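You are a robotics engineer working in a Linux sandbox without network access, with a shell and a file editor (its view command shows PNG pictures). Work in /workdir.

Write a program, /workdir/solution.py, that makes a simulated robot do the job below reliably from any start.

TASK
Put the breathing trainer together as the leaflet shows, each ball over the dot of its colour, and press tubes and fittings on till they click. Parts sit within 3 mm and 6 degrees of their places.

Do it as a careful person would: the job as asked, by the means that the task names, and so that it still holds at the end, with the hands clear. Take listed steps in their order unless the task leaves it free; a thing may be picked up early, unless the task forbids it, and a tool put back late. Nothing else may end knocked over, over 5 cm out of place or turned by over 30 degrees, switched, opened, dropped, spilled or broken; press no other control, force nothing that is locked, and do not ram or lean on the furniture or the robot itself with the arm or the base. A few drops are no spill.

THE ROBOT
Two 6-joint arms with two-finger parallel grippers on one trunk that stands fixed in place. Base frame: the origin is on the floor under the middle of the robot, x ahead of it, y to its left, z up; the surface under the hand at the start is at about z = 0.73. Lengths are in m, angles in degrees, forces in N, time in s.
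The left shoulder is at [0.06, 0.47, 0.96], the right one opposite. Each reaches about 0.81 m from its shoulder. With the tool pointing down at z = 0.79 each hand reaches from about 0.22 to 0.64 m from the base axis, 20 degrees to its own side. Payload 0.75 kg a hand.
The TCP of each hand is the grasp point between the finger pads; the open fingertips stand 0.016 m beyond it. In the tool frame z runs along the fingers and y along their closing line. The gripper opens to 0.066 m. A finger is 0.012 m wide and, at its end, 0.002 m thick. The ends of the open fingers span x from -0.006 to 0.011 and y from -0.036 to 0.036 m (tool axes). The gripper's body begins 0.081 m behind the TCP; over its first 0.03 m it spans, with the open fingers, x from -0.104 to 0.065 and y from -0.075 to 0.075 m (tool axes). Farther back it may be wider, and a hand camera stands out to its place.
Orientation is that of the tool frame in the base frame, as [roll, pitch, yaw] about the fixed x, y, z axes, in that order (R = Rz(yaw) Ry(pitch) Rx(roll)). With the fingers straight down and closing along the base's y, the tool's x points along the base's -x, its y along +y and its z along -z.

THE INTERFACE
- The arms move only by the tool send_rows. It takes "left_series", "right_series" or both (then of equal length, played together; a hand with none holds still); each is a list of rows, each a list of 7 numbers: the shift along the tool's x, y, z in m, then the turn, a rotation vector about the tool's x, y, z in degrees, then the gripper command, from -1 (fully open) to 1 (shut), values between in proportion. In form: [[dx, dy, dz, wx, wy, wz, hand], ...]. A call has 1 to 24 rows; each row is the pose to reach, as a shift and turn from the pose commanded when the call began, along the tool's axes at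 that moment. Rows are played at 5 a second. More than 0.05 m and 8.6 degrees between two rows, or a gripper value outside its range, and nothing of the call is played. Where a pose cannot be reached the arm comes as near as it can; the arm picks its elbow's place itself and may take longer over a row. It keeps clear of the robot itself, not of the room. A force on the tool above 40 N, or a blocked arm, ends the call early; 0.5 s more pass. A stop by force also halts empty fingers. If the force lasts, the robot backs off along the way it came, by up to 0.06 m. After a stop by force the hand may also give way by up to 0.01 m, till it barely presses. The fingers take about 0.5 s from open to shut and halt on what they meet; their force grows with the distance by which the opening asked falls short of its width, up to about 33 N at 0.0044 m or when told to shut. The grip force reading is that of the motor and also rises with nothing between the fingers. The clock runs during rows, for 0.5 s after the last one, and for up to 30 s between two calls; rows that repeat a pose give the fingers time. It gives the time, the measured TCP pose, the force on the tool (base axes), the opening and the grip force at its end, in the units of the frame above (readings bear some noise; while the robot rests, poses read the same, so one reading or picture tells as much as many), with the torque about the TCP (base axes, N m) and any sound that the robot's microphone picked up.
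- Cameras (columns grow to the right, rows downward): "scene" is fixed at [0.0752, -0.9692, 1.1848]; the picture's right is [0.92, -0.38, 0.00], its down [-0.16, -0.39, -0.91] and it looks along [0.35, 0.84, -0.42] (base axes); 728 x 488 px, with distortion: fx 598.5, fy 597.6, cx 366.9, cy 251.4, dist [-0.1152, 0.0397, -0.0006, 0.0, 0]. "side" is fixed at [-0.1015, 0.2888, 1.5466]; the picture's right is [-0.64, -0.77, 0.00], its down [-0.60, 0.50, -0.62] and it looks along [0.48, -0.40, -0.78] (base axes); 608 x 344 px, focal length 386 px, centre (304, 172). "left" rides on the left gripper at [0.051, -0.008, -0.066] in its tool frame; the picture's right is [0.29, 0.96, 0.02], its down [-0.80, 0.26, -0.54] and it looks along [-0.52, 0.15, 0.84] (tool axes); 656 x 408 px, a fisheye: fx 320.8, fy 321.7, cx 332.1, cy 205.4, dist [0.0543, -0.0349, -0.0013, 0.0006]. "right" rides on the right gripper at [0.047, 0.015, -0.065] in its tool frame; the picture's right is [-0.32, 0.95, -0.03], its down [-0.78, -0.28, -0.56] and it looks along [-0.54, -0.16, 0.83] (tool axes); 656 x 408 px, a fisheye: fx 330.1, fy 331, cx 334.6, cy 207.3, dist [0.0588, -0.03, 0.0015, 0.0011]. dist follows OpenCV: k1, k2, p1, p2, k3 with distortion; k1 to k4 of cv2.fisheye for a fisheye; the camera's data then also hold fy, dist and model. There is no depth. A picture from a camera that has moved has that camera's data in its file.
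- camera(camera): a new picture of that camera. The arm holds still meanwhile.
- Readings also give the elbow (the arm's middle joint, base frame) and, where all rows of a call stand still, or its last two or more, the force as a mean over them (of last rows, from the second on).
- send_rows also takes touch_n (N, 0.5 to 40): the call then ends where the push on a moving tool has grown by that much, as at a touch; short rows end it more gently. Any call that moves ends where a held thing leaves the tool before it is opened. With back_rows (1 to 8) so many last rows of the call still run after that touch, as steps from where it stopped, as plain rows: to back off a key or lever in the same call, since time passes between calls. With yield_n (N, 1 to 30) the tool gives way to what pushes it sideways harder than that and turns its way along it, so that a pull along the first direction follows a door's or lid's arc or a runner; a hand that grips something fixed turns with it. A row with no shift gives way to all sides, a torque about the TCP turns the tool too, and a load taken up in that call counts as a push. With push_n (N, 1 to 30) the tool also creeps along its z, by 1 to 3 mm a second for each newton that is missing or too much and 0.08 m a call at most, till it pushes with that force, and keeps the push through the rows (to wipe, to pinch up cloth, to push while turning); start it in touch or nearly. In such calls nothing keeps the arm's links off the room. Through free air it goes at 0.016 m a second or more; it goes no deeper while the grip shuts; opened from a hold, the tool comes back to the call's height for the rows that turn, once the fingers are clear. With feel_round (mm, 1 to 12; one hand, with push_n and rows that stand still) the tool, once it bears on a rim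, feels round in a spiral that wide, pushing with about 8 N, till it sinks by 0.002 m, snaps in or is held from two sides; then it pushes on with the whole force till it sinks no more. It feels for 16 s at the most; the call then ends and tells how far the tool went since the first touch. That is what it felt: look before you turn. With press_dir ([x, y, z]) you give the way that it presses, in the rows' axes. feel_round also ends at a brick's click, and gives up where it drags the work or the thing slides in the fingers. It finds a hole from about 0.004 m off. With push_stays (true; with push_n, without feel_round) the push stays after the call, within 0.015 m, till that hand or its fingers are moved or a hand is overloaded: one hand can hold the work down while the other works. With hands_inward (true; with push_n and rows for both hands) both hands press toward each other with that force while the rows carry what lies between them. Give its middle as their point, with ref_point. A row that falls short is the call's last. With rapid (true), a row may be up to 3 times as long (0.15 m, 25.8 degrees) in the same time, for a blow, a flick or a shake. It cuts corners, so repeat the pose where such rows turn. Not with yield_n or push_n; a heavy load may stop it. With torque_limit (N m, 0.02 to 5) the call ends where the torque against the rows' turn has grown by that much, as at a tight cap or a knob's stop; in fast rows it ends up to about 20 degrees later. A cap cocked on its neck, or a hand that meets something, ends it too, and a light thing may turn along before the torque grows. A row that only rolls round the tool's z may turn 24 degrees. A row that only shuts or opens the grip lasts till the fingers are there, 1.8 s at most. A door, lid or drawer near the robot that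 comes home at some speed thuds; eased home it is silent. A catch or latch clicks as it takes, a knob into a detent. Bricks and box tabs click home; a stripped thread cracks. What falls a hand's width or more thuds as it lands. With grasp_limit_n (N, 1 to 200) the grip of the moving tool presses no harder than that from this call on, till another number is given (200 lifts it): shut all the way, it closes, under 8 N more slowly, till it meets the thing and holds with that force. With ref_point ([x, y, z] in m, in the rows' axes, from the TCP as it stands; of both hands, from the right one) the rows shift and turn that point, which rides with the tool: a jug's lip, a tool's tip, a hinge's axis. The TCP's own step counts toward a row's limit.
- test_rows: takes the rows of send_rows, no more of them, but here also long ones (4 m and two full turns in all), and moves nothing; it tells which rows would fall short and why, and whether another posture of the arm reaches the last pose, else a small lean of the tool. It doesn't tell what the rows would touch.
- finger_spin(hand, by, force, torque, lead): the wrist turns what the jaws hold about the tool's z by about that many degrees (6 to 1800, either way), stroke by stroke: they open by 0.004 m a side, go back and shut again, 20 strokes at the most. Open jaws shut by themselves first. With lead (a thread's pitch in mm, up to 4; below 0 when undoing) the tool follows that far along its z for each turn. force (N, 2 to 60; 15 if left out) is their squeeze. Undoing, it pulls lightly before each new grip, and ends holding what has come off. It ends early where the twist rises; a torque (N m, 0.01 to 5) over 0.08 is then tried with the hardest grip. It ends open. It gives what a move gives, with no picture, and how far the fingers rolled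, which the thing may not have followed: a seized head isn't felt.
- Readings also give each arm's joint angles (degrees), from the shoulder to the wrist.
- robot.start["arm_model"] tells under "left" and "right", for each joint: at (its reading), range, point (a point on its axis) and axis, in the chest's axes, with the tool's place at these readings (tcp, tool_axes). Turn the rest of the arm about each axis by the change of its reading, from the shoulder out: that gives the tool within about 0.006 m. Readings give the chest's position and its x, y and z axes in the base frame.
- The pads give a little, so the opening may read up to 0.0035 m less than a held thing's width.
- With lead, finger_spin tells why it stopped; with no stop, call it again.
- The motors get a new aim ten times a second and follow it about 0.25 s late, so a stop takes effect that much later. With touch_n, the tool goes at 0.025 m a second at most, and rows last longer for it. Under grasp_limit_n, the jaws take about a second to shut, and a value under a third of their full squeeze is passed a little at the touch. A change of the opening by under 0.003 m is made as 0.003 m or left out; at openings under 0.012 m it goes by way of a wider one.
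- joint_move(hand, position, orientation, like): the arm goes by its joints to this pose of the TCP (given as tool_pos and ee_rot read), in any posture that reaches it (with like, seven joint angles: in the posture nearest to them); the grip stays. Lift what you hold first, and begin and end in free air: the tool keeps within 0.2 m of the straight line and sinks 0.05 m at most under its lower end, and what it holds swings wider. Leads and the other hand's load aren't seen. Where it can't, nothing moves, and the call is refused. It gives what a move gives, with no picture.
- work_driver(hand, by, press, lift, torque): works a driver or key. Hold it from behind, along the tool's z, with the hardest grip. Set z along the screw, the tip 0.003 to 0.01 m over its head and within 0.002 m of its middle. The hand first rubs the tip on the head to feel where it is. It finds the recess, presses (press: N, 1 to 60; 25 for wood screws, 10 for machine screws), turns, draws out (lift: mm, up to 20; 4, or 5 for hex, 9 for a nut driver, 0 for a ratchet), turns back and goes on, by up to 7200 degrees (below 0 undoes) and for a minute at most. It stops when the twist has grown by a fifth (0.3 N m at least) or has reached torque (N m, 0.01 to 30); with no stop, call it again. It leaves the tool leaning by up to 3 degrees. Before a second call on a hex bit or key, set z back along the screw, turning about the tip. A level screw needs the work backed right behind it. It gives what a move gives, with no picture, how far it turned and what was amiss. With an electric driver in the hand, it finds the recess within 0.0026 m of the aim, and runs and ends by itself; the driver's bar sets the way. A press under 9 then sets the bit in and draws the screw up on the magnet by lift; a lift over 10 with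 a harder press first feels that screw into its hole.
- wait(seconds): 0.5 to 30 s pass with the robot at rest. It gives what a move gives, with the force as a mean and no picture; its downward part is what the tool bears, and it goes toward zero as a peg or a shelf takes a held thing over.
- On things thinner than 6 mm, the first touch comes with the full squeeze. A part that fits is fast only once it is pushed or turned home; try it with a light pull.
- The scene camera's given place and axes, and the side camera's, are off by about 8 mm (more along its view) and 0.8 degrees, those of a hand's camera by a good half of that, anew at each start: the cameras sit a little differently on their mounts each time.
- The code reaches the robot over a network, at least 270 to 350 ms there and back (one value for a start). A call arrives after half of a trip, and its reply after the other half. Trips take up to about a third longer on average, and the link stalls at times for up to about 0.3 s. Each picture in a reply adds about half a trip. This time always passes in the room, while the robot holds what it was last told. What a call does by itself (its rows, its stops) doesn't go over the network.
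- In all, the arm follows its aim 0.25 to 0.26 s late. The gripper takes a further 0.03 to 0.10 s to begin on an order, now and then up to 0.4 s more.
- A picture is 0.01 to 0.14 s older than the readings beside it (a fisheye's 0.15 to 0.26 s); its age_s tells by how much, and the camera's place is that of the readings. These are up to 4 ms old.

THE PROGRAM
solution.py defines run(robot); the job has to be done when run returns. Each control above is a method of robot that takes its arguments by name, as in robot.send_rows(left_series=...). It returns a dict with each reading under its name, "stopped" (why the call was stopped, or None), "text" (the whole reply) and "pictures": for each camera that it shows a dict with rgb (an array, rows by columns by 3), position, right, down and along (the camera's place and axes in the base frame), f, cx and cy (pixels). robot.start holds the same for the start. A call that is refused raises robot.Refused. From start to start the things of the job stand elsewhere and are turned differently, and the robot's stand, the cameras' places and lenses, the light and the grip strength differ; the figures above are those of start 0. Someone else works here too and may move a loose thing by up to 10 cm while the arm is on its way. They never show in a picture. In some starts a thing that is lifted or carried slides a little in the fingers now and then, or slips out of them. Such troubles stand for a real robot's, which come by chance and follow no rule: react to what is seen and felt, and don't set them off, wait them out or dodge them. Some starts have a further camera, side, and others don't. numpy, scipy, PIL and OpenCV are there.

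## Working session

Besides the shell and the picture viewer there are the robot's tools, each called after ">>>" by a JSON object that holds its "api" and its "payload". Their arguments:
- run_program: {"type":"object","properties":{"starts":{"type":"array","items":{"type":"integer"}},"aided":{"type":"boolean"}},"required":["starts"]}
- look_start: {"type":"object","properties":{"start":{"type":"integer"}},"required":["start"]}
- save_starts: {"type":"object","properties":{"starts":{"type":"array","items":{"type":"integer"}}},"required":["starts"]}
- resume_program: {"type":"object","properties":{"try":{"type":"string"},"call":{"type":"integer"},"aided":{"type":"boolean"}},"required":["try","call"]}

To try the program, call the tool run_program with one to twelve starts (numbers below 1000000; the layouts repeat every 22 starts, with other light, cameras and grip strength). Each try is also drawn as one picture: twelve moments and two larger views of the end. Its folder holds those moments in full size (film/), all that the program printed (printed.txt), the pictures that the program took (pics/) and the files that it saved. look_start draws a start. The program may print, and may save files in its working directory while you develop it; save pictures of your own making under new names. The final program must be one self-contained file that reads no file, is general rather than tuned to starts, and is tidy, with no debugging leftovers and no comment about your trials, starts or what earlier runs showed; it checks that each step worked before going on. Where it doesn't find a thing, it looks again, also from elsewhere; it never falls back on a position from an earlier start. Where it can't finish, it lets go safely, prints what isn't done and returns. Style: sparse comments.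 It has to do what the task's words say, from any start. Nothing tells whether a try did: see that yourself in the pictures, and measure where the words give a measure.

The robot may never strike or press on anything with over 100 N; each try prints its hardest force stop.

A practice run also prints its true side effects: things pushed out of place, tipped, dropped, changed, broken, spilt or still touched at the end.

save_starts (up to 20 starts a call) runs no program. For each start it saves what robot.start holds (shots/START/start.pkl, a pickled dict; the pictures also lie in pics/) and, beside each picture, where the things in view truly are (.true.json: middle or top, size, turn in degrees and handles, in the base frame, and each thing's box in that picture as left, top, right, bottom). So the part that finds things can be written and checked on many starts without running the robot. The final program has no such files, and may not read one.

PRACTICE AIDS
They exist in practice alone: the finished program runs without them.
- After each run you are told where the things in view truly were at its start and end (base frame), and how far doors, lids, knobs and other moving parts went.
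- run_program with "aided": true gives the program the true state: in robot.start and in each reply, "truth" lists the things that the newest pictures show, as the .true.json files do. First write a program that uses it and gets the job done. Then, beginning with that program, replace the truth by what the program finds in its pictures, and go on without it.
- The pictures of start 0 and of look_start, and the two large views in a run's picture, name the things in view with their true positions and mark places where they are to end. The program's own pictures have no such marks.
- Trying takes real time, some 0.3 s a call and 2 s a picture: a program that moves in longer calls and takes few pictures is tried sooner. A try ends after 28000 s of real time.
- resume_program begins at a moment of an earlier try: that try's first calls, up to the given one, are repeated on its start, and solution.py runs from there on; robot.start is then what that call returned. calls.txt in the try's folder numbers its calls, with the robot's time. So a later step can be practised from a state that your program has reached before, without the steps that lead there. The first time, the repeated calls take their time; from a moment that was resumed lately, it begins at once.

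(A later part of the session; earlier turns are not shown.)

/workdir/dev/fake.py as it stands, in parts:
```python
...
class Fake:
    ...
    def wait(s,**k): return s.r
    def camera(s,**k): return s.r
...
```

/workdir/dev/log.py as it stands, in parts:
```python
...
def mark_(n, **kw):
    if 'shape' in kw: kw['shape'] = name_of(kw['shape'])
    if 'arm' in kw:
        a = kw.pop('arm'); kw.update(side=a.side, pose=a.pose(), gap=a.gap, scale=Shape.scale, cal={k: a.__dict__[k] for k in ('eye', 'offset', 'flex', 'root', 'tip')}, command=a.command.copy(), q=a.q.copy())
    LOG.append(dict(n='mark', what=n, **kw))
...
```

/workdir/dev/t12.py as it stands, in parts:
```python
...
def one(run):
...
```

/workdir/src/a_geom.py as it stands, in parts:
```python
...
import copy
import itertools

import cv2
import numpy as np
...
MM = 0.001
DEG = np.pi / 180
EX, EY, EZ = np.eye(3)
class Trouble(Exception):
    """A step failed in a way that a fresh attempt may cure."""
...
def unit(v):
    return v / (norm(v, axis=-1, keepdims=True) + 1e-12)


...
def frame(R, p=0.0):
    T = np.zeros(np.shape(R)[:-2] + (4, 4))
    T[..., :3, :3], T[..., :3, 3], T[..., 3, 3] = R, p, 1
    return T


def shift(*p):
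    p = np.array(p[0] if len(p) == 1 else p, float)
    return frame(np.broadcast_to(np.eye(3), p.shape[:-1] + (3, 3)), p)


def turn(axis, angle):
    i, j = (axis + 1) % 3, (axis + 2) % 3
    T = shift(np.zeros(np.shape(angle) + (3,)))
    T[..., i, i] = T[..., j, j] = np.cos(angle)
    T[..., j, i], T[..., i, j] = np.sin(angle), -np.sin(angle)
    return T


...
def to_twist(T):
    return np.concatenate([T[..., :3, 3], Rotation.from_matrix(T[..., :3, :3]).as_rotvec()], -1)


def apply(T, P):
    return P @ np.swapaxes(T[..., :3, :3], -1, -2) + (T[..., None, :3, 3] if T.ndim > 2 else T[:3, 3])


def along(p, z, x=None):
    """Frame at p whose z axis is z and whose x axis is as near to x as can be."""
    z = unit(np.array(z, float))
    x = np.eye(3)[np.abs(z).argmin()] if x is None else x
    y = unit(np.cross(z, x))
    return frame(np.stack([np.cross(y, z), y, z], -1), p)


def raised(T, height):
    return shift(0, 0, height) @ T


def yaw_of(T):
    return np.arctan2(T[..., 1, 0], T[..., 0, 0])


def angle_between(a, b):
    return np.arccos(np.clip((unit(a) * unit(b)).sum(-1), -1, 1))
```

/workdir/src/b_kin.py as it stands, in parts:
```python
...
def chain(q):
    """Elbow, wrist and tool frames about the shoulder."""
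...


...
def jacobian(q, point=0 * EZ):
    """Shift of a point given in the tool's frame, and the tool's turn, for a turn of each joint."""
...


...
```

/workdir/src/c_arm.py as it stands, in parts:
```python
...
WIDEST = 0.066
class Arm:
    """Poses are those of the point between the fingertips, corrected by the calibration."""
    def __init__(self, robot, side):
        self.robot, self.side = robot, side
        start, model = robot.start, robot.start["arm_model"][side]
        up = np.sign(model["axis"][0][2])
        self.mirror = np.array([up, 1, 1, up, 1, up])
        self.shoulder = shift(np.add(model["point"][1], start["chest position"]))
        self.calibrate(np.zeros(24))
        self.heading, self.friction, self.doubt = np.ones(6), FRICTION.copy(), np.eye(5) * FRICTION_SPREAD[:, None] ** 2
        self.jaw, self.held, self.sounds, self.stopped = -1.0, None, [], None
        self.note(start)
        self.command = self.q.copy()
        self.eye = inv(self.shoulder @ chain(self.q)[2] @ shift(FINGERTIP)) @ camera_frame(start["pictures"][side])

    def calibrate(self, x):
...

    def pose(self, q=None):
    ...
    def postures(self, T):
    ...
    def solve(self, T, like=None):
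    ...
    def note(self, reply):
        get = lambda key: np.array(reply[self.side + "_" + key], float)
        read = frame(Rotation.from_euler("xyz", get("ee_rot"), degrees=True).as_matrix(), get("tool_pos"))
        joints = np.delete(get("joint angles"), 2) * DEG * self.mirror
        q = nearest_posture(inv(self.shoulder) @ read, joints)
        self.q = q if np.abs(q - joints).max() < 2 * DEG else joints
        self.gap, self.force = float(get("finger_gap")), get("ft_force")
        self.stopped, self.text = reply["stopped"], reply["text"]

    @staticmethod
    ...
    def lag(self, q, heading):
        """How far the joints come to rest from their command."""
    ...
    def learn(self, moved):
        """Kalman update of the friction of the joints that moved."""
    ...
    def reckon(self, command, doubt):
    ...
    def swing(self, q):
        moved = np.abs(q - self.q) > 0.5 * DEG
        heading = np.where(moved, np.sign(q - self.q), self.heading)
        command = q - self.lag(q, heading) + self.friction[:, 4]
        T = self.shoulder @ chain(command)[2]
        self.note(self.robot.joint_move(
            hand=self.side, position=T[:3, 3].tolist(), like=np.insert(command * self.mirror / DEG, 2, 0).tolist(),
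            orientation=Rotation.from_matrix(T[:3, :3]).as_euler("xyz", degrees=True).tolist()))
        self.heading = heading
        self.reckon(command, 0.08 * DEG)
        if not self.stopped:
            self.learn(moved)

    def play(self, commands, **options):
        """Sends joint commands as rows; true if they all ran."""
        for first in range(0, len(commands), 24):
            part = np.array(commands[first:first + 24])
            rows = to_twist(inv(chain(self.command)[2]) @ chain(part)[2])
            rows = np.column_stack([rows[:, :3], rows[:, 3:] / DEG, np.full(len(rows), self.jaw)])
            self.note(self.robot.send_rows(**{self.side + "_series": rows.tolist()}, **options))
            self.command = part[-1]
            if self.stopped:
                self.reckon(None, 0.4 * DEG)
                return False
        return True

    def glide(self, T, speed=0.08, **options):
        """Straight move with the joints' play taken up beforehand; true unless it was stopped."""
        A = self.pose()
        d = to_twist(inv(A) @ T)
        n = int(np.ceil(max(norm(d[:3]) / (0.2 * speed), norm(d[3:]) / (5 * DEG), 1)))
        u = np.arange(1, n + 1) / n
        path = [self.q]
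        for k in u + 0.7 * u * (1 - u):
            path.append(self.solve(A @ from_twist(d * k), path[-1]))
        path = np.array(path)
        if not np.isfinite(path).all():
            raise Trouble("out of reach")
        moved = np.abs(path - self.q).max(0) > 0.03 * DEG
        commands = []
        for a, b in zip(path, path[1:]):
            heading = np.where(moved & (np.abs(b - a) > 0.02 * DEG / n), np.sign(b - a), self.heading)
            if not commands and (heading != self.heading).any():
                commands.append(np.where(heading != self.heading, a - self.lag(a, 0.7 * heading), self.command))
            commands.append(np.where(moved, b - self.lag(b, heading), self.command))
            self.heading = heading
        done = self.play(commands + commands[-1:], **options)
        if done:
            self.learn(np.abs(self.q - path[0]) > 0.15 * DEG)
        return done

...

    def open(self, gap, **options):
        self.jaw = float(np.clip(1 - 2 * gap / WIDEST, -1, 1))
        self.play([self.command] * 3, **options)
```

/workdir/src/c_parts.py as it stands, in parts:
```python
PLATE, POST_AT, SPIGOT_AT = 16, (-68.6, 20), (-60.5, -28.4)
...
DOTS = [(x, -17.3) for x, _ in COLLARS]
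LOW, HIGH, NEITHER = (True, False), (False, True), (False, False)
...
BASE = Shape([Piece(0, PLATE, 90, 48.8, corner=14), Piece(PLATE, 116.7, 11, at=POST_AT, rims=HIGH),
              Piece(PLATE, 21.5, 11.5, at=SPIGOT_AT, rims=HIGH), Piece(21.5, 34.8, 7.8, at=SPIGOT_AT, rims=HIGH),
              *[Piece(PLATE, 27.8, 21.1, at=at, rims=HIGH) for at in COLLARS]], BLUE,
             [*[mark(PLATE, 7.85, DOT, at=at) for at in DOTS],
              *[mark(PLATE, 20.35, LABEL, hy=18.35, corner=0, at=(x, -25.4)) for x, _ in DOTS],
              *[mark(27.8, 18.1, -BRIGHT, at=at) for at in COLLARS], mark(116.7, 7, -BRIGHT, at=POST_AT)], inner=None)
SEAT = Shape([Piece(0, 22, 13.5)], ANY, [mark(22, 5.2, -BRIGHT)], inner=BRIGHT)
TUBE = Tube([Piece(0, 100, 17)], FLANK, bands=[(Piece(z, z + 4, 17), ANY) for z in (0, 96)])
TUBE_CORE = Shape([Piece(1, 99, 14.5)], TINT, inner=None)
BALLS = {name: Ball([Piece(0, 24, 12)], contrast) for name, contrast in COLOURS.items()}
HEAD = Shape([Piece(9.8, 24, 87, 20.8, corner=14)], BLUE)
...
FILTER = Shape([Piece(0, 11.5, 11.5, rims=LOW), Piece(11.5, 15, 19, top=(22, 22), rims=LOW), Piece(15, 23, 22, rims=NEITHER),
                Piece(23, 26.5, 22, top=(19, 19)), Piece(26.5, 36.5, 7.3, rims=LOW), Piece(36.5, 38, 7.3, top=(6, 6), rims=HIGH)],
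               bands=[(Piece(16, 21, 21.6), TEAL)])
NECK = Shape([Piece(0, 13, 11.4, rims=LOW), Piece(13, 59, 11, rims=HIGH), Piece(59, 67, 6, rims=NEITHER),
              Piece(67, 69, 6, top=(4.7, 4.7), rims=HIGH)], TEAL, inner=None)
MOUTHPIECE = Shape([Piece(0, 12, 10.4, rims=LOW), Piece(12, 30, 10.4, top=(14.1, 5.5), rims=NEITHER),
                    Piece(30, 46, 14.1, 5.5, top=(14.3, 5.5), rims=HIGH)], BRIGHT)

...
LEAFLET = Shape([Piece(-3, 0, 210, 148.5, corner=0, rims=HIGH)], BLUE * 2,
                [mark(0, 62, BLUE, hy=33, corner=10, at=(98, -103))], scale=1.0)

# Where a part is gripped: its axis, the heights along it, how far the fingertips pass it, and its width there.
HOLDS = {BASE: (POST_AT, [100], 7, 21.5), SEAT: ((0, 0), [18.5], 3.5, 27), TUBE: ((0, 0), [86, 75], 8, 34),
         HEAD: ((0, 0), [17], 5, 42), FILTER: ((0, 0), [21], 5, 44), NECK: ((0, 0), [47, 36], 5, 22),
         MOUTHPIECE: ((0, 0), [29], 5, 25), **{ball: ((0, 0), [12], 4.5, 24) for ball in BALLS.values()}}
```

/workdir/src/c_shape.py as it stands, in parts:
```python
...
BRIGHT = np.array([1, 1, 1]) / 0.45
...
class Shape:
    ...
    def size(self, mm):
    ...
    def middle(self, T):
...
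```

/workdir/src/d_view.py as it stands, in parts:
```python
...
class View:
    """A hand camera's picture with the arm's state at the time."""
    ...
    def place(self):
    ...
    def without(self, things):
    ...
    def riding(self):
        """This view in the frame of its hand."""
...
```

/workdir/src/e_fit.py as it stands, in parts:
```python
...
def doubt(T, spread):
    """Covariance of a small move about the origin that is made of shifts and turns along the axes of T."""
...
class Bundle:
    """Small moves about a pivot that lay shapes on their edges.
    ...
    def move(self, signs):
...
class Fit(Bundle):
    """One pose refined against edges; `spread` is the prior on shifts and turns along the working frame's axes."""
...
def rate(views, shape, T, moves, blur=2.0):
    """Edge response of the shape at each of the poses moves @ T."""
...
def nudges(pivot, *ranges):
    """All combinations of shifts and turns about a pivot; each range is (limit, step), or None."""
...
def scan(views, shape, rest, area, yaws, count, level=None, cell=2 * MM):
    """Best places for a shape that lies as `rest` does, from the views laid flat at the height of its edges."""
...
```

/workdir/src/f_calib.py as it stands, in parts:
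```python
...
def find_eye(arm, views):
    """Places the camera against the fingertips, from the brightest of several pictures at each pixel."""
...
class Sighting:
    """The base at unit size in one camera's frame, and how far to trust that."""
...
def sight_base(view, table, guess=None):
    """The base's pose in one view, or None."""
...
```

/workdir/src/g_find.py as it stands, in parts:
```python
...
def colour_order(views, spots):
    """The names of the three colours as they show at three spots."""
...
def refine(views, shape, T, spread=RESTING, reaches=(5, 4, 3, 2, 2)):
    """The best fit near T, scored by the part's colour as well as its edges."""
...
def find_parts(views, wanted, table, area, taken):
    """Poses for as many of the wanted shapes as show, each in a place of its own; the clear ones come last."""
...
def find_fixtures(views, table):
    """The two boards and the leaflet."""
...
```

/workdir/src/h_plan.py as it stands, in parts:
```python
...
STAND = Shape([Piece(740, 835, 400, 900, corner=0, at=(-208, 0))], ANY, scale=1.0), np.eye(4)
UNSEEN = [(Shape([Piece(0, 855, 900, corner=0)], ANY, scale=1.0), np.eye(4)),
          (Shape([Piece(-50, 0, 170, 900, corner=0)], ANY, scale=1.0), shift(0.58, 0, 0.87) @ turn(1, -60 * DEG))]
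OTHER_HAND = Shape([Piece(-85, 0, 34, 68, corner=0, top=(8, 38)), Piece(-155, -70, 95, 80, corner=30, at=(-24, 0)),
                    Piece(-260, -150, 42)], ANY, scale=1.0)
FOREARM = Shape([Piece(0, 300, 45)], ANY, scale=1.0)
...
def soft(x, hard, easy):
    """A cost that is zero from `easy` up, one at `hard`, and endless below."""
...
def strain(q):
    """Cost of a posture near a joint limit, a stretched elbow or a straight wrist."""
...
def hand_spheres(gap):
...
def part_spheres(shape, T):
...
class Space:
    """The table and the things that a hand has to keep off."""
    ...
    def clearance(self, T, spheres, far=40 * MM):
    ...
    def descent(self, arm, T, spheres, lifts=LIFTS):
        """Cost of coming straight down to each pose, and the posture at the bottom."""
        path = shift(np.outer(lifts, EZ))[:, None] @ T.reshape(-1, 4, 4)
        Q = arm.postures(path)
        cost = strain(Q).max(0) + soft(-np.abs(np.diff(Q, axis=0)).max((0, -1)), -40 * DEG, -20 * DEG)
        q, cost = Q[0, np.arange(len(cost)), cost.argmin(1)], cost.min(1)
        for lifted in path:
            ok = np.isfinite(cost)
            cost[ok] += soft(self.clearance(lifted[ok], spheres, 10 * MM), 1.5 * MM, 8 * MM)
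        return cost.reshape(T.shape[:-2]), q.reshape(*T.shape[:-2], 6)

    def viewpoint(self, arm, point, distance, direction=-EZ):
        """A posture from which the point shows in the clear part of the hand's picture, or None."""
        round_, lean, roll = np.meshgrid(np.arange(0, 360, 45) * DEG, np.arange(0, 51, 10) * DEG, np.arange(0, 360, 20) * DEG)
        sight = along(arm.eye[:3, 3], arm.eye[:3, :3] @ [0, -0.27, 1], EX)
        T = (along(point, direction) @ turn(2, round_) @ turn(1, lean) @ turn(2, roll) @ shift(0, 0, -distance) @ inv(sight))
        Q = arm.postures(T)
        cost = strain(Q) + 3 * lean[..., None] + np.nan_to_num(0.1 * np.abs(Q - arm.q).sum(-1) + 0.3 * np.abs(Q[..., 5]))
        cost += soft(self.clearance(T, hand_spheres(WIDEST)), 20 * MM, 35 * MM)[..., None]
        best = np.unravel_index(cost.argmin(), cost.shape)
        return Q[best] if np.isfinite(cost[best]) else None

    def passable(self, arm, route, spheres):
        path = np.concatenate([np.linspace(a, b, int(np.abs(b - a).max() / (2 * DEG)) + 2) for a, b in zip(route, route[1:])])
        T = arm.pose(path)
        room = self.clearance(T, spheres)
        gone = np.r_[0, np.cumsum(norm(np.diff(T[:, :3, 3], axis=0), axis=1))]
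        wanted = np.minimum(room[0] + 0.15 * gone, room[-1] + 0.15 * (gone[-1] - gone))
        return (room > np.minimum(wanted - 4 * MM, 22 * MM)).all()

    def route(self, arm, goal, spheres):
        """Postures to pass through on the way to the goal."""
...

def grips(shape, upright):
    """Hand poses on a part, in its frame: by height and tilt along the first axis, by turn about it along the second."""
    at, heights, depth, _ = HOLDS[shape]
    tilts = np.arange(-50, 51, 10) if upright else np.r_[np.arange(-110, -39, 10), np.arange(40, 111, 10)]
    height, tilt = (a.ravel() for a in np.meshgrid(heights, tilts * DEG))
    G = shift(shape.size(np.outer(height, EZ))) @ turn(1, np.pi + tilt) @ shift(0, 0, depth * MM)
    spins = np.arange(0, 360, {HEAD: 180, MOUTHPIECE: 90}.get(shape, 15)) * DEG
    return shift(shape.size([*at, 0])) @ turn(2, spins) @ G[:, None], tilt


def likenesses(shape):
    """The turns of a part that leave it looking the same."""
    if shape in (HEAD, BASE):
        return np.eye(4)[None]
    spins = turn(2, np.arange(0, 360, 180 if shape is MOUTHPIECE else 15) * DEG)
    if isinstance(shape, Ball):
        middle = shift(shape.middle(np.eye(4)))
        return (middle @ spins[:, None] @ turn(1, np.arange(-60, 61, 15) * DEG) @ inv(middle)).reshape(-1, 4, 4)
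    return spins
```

```bash
cd /workdir
python - <<'E'
p='/workdir/src/c_arm.py'; s=open(p).read()
s=s.replace('''self.jaw, self.held, self.sounds, self.stopped = -1.0, None, [], None''','''self.jaw, self.held, self.clicks = -1.0, None, 0''')
s=s.replace('''        self.stopped, self.text = reply["stopped"], reply["text"]
''','''        self.stopped = reply["stopped"]
        self.clicks += any(word in str(reply.get("heard")) for word in ("snap", "click"))

    def check_grip(self):
        if self.held and self.gap < 7 * MM:
            self.held = None
            raise Trouble("the part slipped out of the fingers")
''')
s=s.replace('''            self.learn(moved)

    def play''','''            self.learn(moved)
        self.check_grip()

    def play''')
s=s.replace('''                self.reckon(None, 0.4 * DEG)
                return False
        return True

    def glide(self, T, speed=0.08, **options):''','''                self.reckon(None, 0.4 * DEG)
                break
        self.check_grip()
        return not self.stopped

    def glide(self, T, speed=0.08, free=True, **options):''')
s=s.replace('''        if done:
            self.learn(''','''        if done and free:
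            self.learn(''')
a=s.index('    def open(')
s=s[:a]+'''    def rise(self, height):
        """Straight up, as far as the arm can."""
        for h in np.linspace(height, 0, 4, endpoint=False):
            if np.isfinite(self.solve(raised(self.pose(), h + 5 * MM))).all():
                return self.glide(raised(self.pose(), h), speed=0.05)

    def open(self, gap):
        jaw = float(np.clip(1 - 2 * gap / WIDEST, -1, 1))
        if jaw != self.jaw:
            self.jaw = jaw
            self.play([self.command] * 3)

    def release(self, slack):
        self.held = None
        self.open(self.gap + slack)

    def bearing(self, q, point, force):
        """The command that keeps a posture while the hand bears down on a point, given in its frame."""
        lever = jacobian(q, apply(self.tip, point))[2]
        self.heading = np.eye(6)[1]
        return q - self.lag(q, self.heading) - self.friction[:, 0] * force * lever

    def sway(self, T, point, radius, force):
        """Moves a point round in small circles, mostly from the wrist, while it bears down lightly."""
        q = self.solve(T)
        play = self.lag(q, np.zeros(6)) - self.lag(q, np.ones(6))
        ease = np.array([1, 0.02, 0.3, 2, 2, 2])
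        J = jacobian(q, apply(self.tip, point)) * np.outer([1, 1, 0.5, 0.04, 0.04, 0.04], ease)
        turns = ease[:, None] * np.linalg.solve(J.T @ J + 0.003 * np.eye(6), J.T)[:, :2]
        turns *= (radius + np.clip(play / (norm(turns, axis=1) + 1e-9), 0, radius))[:, None]
        t = np.arange(1, 24) * np.pi / 4
        circles = np.interp(t, [0, 2 * np.pi, 4 * np.pi, t[-2]], [0.3, 1, 1, 0]) * [np.cos(t), np.sin(t)]
        self.play(self.bearing(q, point, force) + (turns @ circles).T)

    def sink(self, T, point):
        """Lets a held part down to a pose in short steps, swaying it where it catches; true if it got there."""
        radii = [2 * MM, 3.5 * MM]
        for _ in range(12):
            aim = max((self.pose() - T)[2, 3] - 6.5 * MM, -1.5 * MM)
            self.glide(raised(T, aim), speed=0.015, free=False)
            height = (self.pose() - T)[2, 3]
            if height < 3.5 * MM and aim < 0:
                return True
            if height > aim + 3.5 * MM:
                if not radii:
                    break
                self.sway(raised(T, height), point, radii.pop(0), 1.2)
        return False

    def press(self, point):
        """Bears down harder and harder until it clicks, then eases off; true if it clicked."""
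        def ramp(command):
            return self.play([self.command + (command - self.command) * u for u in (0.33, 0.66, 1, 1, 1)])

        q, start, clicks = self.q, self.pose(), self.clicks
        for force in (9, 16, 22, 27, 31, 35):
            ran = ramp(self.bearing(q, point, force))
            mark_('force', F=force, force=self.force, off=(self.pose() - start)[:3, 3], clicks=self.clicks - clicks)
            if not ran or self.clicks > clicks or norm(self.force) > 32 or norm((self.pose() - start)[:3, 3]) > 6 * MM:
                break
        ramp(self.bearing(self.q, point, 0))
        return self.clicks > clicks
'''
open(p,'w').write(s)

p='/workdir/src/c_parts.py'; s=open(p).read()
a=s.index('# Where a part is gripped')
s=s[:a]+'''# Where a part is gripped: its axis, the heights along it, how far the fingertips pass it, and its width there.
Hold = namedtuple("Hold", "at heights depth width")
HOLDS = {BASE: Hold(POST_AT, [100], 7, 22), SEAT: Hold((0, 0), [18.5], 3.5, 27), TUBE: Hold((0, 0), [86, 73, 60], 8, 34),
         HEAD: Hold((0, 0), [17], 5, 42), FILTER: Hold((0, 0), [20], 4.5, 44), NECK: Hold((0, 0), [48, 37, 26], 5, 22),
         MOUTHPIECE: Hold((0, 0), [33], 3.5, 28), **{ball: Hold((0, 0), [12], 4.5, 24) for ball in BALLS.values()}}
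'''
s=s.replace("top=(14.3, 5.5), rims=HIGH)], BRIGHT)","top=(14.3, 5.5), rims=HIGH)])")
open(p,'w').write(s)
p='/workdir/src/a_geom.py'; s=open(p).read()
s=s.replace("import itertools\n","import itertools\nfrom collections import namedtuple\n")
open(p,'w').write(s)

p='/workdir/src/h_plan.py'; s=open(p).read()
a=s.index('    def viewpoint('); b=s.index('    def passable(')
s=s[:a]+'''    def hidden(self, eyes, point):
        """From 0 to 1, how nearly something stands between each eye and the point."""
        rays = point + unit(eyes - point)[:, None] * np.arange(0.03, 0.2, 0.012)[:, None]
        return np.clip(1 - self.clearance(shift(rays), np.zeros((1, 4))).min(1) / (10 * MM), 0, 1)

    def viewpoint(self, arm, point, distance, dislike):
        """A posture that has the point in the clear part of the hand's picture, or None; `dislike` rates camera places."""
        round_, lean = (a.ravel() for a in np.meshgrid(np.arange(0, 360, 20) * DEG, np.arange(3, 75, 10) * DEG))
        eyes = shift(point) @ turn(2, round_) @ turn(1, np.pi + lean) @ shift(0, 0, -distance)
        sight = along(arm.eye[:3, 3], arm.eye[:3, :3] @ [0, -0.27, 1], EX)
        T = eyes[:, None] @ turn(2, np.arange(0, 360, 20) * DEG) @ inv(sight)
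        Q = arm.postures(T)
        cost = strain(Q) + np.nan_to_num(0.1 * np.abs(Q - arm.q).sum(-1) + 0.3 * np.abs(Q[..., 5]))
        cost += dislike(eyes[:, :3, 3])[:, None, None]
        ok = np.isfinite(cost).any(-1)
        cost[ok] += soft(self.clearance(T[ok], hand_spheres(WIDEST)), 20 * MM, 35 * MM)[:, None]
        best = np.unravel_index(cost.argmin(), cost.shape)
        return Q[best] if np.isfinite(cost[best]) else None

'''+s[b:]
s=s.replace("soft(self.clearance(lifted[ok], spheres, 10 * MM), 1.5 * MM, 8 * MM)","soft(self.clearance(lifted[ok], spheres, 10 * MM), 0, 7 * MM) * 1.5")
a=s.index('def grips('); b=s.index('def likenesses(')
s=s[:a]+'''def grips(shape, upright):
    """Hand poses on a part, in its frame: by height and tilt along the first axis, by turn about it along the second."""
    hold = HOLDS[shape]
    tilts = np.arange(-50, 51, 10) if upright else np.r_[np.arange(-110, -29, 10), np.arange(30, 111, 10)]
    height, tilt = (a.ravel() for a in np.meshgrid(hold.heights, tilts * DEG))
    G = shift(shape.size(np.outer(height, EZ))) @ turn(1, np.pi + tilt) @ shift(0, 0, hold.depth * MM)
    spins = {HEAD: [0, 180], MOUTHPIECE: [90, 270]}.get(shape, range(0, 360, 15))
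    return shift(shape.size([*hold.at, 0])) @ turn(2, np.array(spins) * DEG) @ G[:, None], tilt


'''+s[b:]
open(p,'w').write(s)
E
cat > src/i_bench.py <<'E'


# ---------------------------------------------------------------- moving and looking

class Bench:
    """The two arms and what is known to stand on the table; things are pairs of a shape and a pose."""

    def __init__(self, robot):
        self.robot = robot
        self.arms = [Arm(robot, side) for side in ("left", "right")]
        self.table, self.base = 0.73, None
        self.fixtures, self.loose, self.fitted = list(UNSEEN), [], []
        self.dice = np.random.default_rng(0)

    def trainer(self, base=None):
        base = self.base if base is None else base
        return [] if base is None else [(BASE, base), *[(shape, base @ home) for shape, home in self.fitted]]

    def other(self, arm):
        return self.arms[arm is self.arms[0]]

    def space(self, arm=None, but=None):
        """What this arm has to keep off; with no arm given, what is on the table."""
        things = self.fixtures + self.loose + self.trainer()
        if arm:
            other = self.other(arm)
            things += [(OTHER_HAND, other.pose()), (FOREARM, other.root @ chain(other.q)[0])]
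            things += [(other.held[0], other.pose() @ other.held[1])] if other.held else []
        return Space(self.table, [t for t in things if t[1] is not but])

    def swing(self, arm, q, halvings=3):
        try:
            arm.swing(q)
        except self.robot.Refused:
            if not halvings:
                raise
            self.swing(arm, (arm.q + q) / 2, halvings - 1)
            self.swing(arm, q, halvings - 1)
        if arm.stopped:
            raise Trouble("a move was stopped")

    def travel(self, arm, goal):
        spheres = hand_spheres(arm.gap)
        for q in self.space(arm).route(arm, goal, np.r_[spheres, part_spheres(*arm.held)] if arm.held else spheres):
            self.swing(arm, q)

    def park(self, arm):
        q = np.array([0.2 * np.sign(arm.shoulder[1, 3]), -0.2, 1.7, 0, 1.5, 0])
        if np.abs(arm.q - q).max() > 4 * DEG:
            self.travel(arm, q)

    def picture(self, arm):
        arm.note(self.robot.wait(seconds=0.5))
        arm.check_grip()
        return View(self.robot.camera(camera=arm.side)["pictures"][arm.side], arm)

    def look(self, arm, sights):
        """Pictures of (point, distance, direction) sights, one by one, as far as the arm can get them."""
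        self.park(self.other(arm))
        for point, distance, way in sights:
            q = self.space(arm).viewpoint(arm, point, distance, lambda eyes: 3 * angle_between(point - eyes, np.array(way)))
            if q is not None:
                self.travel(arm, q)
                arm.open(WIDEST)
                yield self.picture(arm)

    def look_round(self, arm, point, distance, leans):
        """Pictures of a point, leaning by so much along and across the arm's reach."""
        out = unit((point - arm.shoulder[:3, 3]) * [1, 1, 0])
        return self.look(arm, [(point, distance, a * out + b * np.cross(EZ, out) - EZ) for a, b in leans])
E
cat > src/j_scout.py <<'E'


# ---------------------------------------------------------------- finding and measuring

SURVEY = {"left": [(0.33, 0.27), (0.55, 0.30), (0.46, 0.15), (0.60, 0.08), (0.33, 0.02)],
          "right": [(0.32, -0.44), (0.50, -0.42), (0.50, -0.17), (0.33, -0.17)]}
AREAS = {"left": ((0.19, 0.75), (-0.3, 0.5)), "right": ((0.19, 0.68), (-0.62, 0.1))}
STOCK = {"left": [SEAT] * 3 + [TUBE] * 3 + list(BALLS.values()), "right": [HEAD, FILTER, NECK, MOUTHPIECE]}
STANDING = [3 * MM, 3 * MM, 1.5 * MM, 0.3 * DEG, 0.3 * DEG, 2 * DEG]
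GRIPPED = [1.5 * MM, 0.4 * MM, 1.5 * MM, 0.8 * DEG, 3 * DEG, 0.8 * DEG]


def solid(things):
    return [thing for thing in things if thing[0] is not TUBE]


def facing(view, thing, others):
    """The view without the solid things that stand in front of this one."""
    def distance(shape, T):
        return np.inf if shape is BASE else norm(shape.middle(T) - view.T[:3, 3])
    return view.without([other for other in solid(others) if distance(*other) < distance(*thing)])


class Scout(Bench):
    def overview(self, arm, scatter):
        spots = SURVEY[arm.side] + self.dice.normal(size=2) * scatter
        return list(self.look(arm, [(np.r_[at, self.table], 0.34, (0.1, 0, -1)) for at in spots]))

    def survey(self, scatter):
        """Calibrates both arms on the base and finds everything; gives the colours of the dots."""
        views = []
        for arm in self.arms:
            views += [self.picture(arm)] + self.overview(arm, scatter)
            find_eye(arm, [v for v in views if v.arm is arm])
            for view in views:
                view.place()
            fit = next(filter(None, (sight_base(v, self.table) for v in reversed(views))), None)
            if not fit:
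                raise Trouble("the base is not in sight")
            views += self.look_round(arm, raised(fit.T, 30 * MM)[:3, 3], 0.25, ((0, 0), (0.7, 0), (0.4, 0.6), (0.4, -0.6)))
        sightings = [Sighting(v, fit) for v, fit in ((v, sight_base(v, self.table)) for v in views) if fit]
        dots = [colour_order([s.view], apply(s.T, BASE.size(np.c_[DOTS, [PLATE] * 3]))) for s in sightings]
        self.table, self.base = calibrate(self.arms, sightings)
        for view in views:
            view.place()
        self.fixtures = find_fixtures([v.without(self.trainer()) for v in views], self.table)
        for arm in reversed(self.arms):
            self.take_stock([v for v in views if v.arm is arm], STOCK[arm.side], AREAS[arm.side])
        return max(dots, key=dots.count)

    def take_stock(self, views, stock, area):
        """Finds anew those of these parts that are not yet fitted."""
        wanted = list(stock)
        for shape, _ in self.fitted:
            if shape in wanted:
                wanted.remove(shape)
        screens = [STAND, *[t for t in self.fixtures if t[0] is LEAFLET], *solid(self.trainer())]
        self.loose = [t for t in self.loose if t[0] not in stock]
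        self.loose += find_parts([v.without(screens) for v in views], wanted, self.table, area, self.trainer() + self.loose)
        mark_('stock', loose=self.loose)

    def sight_trainer(self, view, T, others=()):
        """The base's fit near T, or None."""
        moves = nudges(BASE.middle(T), (10 * MM, 2.5 * MM), (10 * MM, 2.5 * MM), None, None, None, (4 * DEG, 2 * DEG))
        starts = T, moves[rate([view.without(solid([*others, *self.trainer(T)[1:]]))], BASE, T, moves, 4.0).argmax()] @ T
        fit = max((Fit([view.without(solid([*others, *self.trainer(S)[1:]]))], BASE, S, STANDING, (7, 4, 3, 2, 2),
                       prior=shift(*S[:2, 3], self.table) @ turn(2, yaw_of(S))) for S in starts), key=lambda f: f.score)
        mark_('base', shape=BASE, T0=T, T=fit.T, score=fit.score, seen=fit.seen, arm=view.arm)
        return fit if fit.score > 0.38 and fit.support > 30 else None

    def find_base(self, arm):
        for view in self.look_round(arm, raised(self.base, 30 * MM)[:3, 3], 0.28, ((0.2, 0), (0.6, 0.5), (0.6, -0.5))):
            area = np.add.outer(self.base[:2, 3], [-0.14, 0.14])
            starts = scan([view], BASE, shift(0, 0, self.table), area, np.arange(0, 360, 5) * DEG, 3,
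                          self.table + BASE.size(PLATE), 3 * MM)
            fits = [fit for fit in (self.sight_trainer(view, T) for T in [self.base, *starts]) if fit and fit.support > 60]
            if fits:
                self.base = max(fits, key=lambda f: f.support).T
                return
        raise Trouble("the base is not in sight")

    def sight_part(self, view, shape, T):
        """The pose of a resting part near T."""
        long_ = shape in (BASE, HEAD) or abs(T[2, 2]) < 0.7
        moves = nudges(shape.middle(T), (10 * MM, 2 * MM), (10 * MM, 2 * MM), None, None, None, long_ and (6 * DEG, 6 * DEG))
        plain = TUBE_CORE if shape is TUBE and long_ else shape
        fit = max((refine([view], shape, S, [5 * MM, 5 * MM, 1.5 * MM, 3 * DEG, 3 * DEG, 10 * DEG], (7, 5, 3, 2, 2))
                   for S in (T, moves[rate([view], plain, T, moves, 3.5).argmax()] @ T)), key=lambda f: f.score)
        mark_('sight', shape=shape, T0=T, T=fit.T, score=fit.score, seen=fit.seen, arm=view.arm)
        if fit.score < 0.28:
            raise Trouble("the part is no longer there")
        return levelled(shape, fit.T)

    def sight_held(self, arm, view):
        """Updates how the part lies in the fingers, where it may have slid or swivelled."""
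        shape, held = arm.held
        view, pivot = view.riding(), -HOLDS[shape].depth * MM * EZ
        moves = nudges(pivot, (10 * MM, 2 * MM), None, (10 * MM, 2 * MM), None, (21 * DEG, 3 * DEG), None)
        starts = held, moves[rate([view], shape, held, moves, 5.0).argmax()] @ held
        fits = [Bundle([(view, shape, T, [1])], pivot, [grip_doubt(np.eye(4), T)], (9, 6, 4, 3, 2, 2)) for T in starts]
        k = int(fits[1].score > 1.15 * fits[0].score + 0.05)
        mark_('held', shape=shape, T0=held, T=fits[k].move([1]) @ starts[k], score=fits[k].score, seen=(fits[k].seen, k, round(fits[1 - k].score, 2)), arm=arm)
        if fits[k].score > 0.2:
            arm.held = shape, fits[k].move([1]) @ starts[k]

    def post_observer(self, arm, joint, views):
        """Brings the free hand's camera to where it adds most to these views of a joint."""
        other, aim = self.other(arm), 0.6 * joint + 0.4 * raised(self.base, 20 * MM)[:3, 3]
        space = self.space(other)
        space.things.append((OTHER_HAND, shift(joint - (arm.pose() @ arm.held[1])[:3, 3] - 15 * MM * EZ) @ arm.pose()))

        def across(eyes):
            rays = unit(eyes - joint)
            return np.eye(3) - rays[..., None] * rays[..., None, :]

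        def dislike(eyes):
            spread = inv(sum(across(v.T[:3, 3]) for v in views) + across(eyes) + 0.15 * np.eye(3))
            labels = np.mean([space.hidden(eyes, p) for p in apply(self.base, BASE.size(np.c_[DOTS, [PLATE] * 3]))], 0)
            stale = sum(angle_between(eyes - joint, v.T[:3, 3] - joint) < 30 * DEG for v in views)
            return spread[:, 0, 0] + spread[:, 1, 1] + 2.5 * space.hidden(eyes, joint) + labels + stale

        q = space.viewpoint(other, aim, 0.21, dislike)
        if q is not None:
            self.travel(other, q)
            other.open(WIDEST)

    def measure(self, sightings, thing, spread):
        """Fits a part and the trainer together to views, each given with the base's pose in it; gives the part's pose."""
        things, pivot, terms = [thing, *self.trainer()], thing[1][:3, 3], []
        moves = np.eye(2 + len(sightings))
        doubts = [spread, doubt(shift(-pivot) @ self.base, STANDING)]
        for own, (view, base) in zip(moves[2:], sightings):
            offset = to_twist(shift(-pivot) @ base @ inv(self.base) @ shift(pivot))
            terms += [(facing(view, t, things), *t, own + moves[int(k > 0)]) for k, t in enumerate(things)]
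        return terms
E
```

```text
(no output)
```

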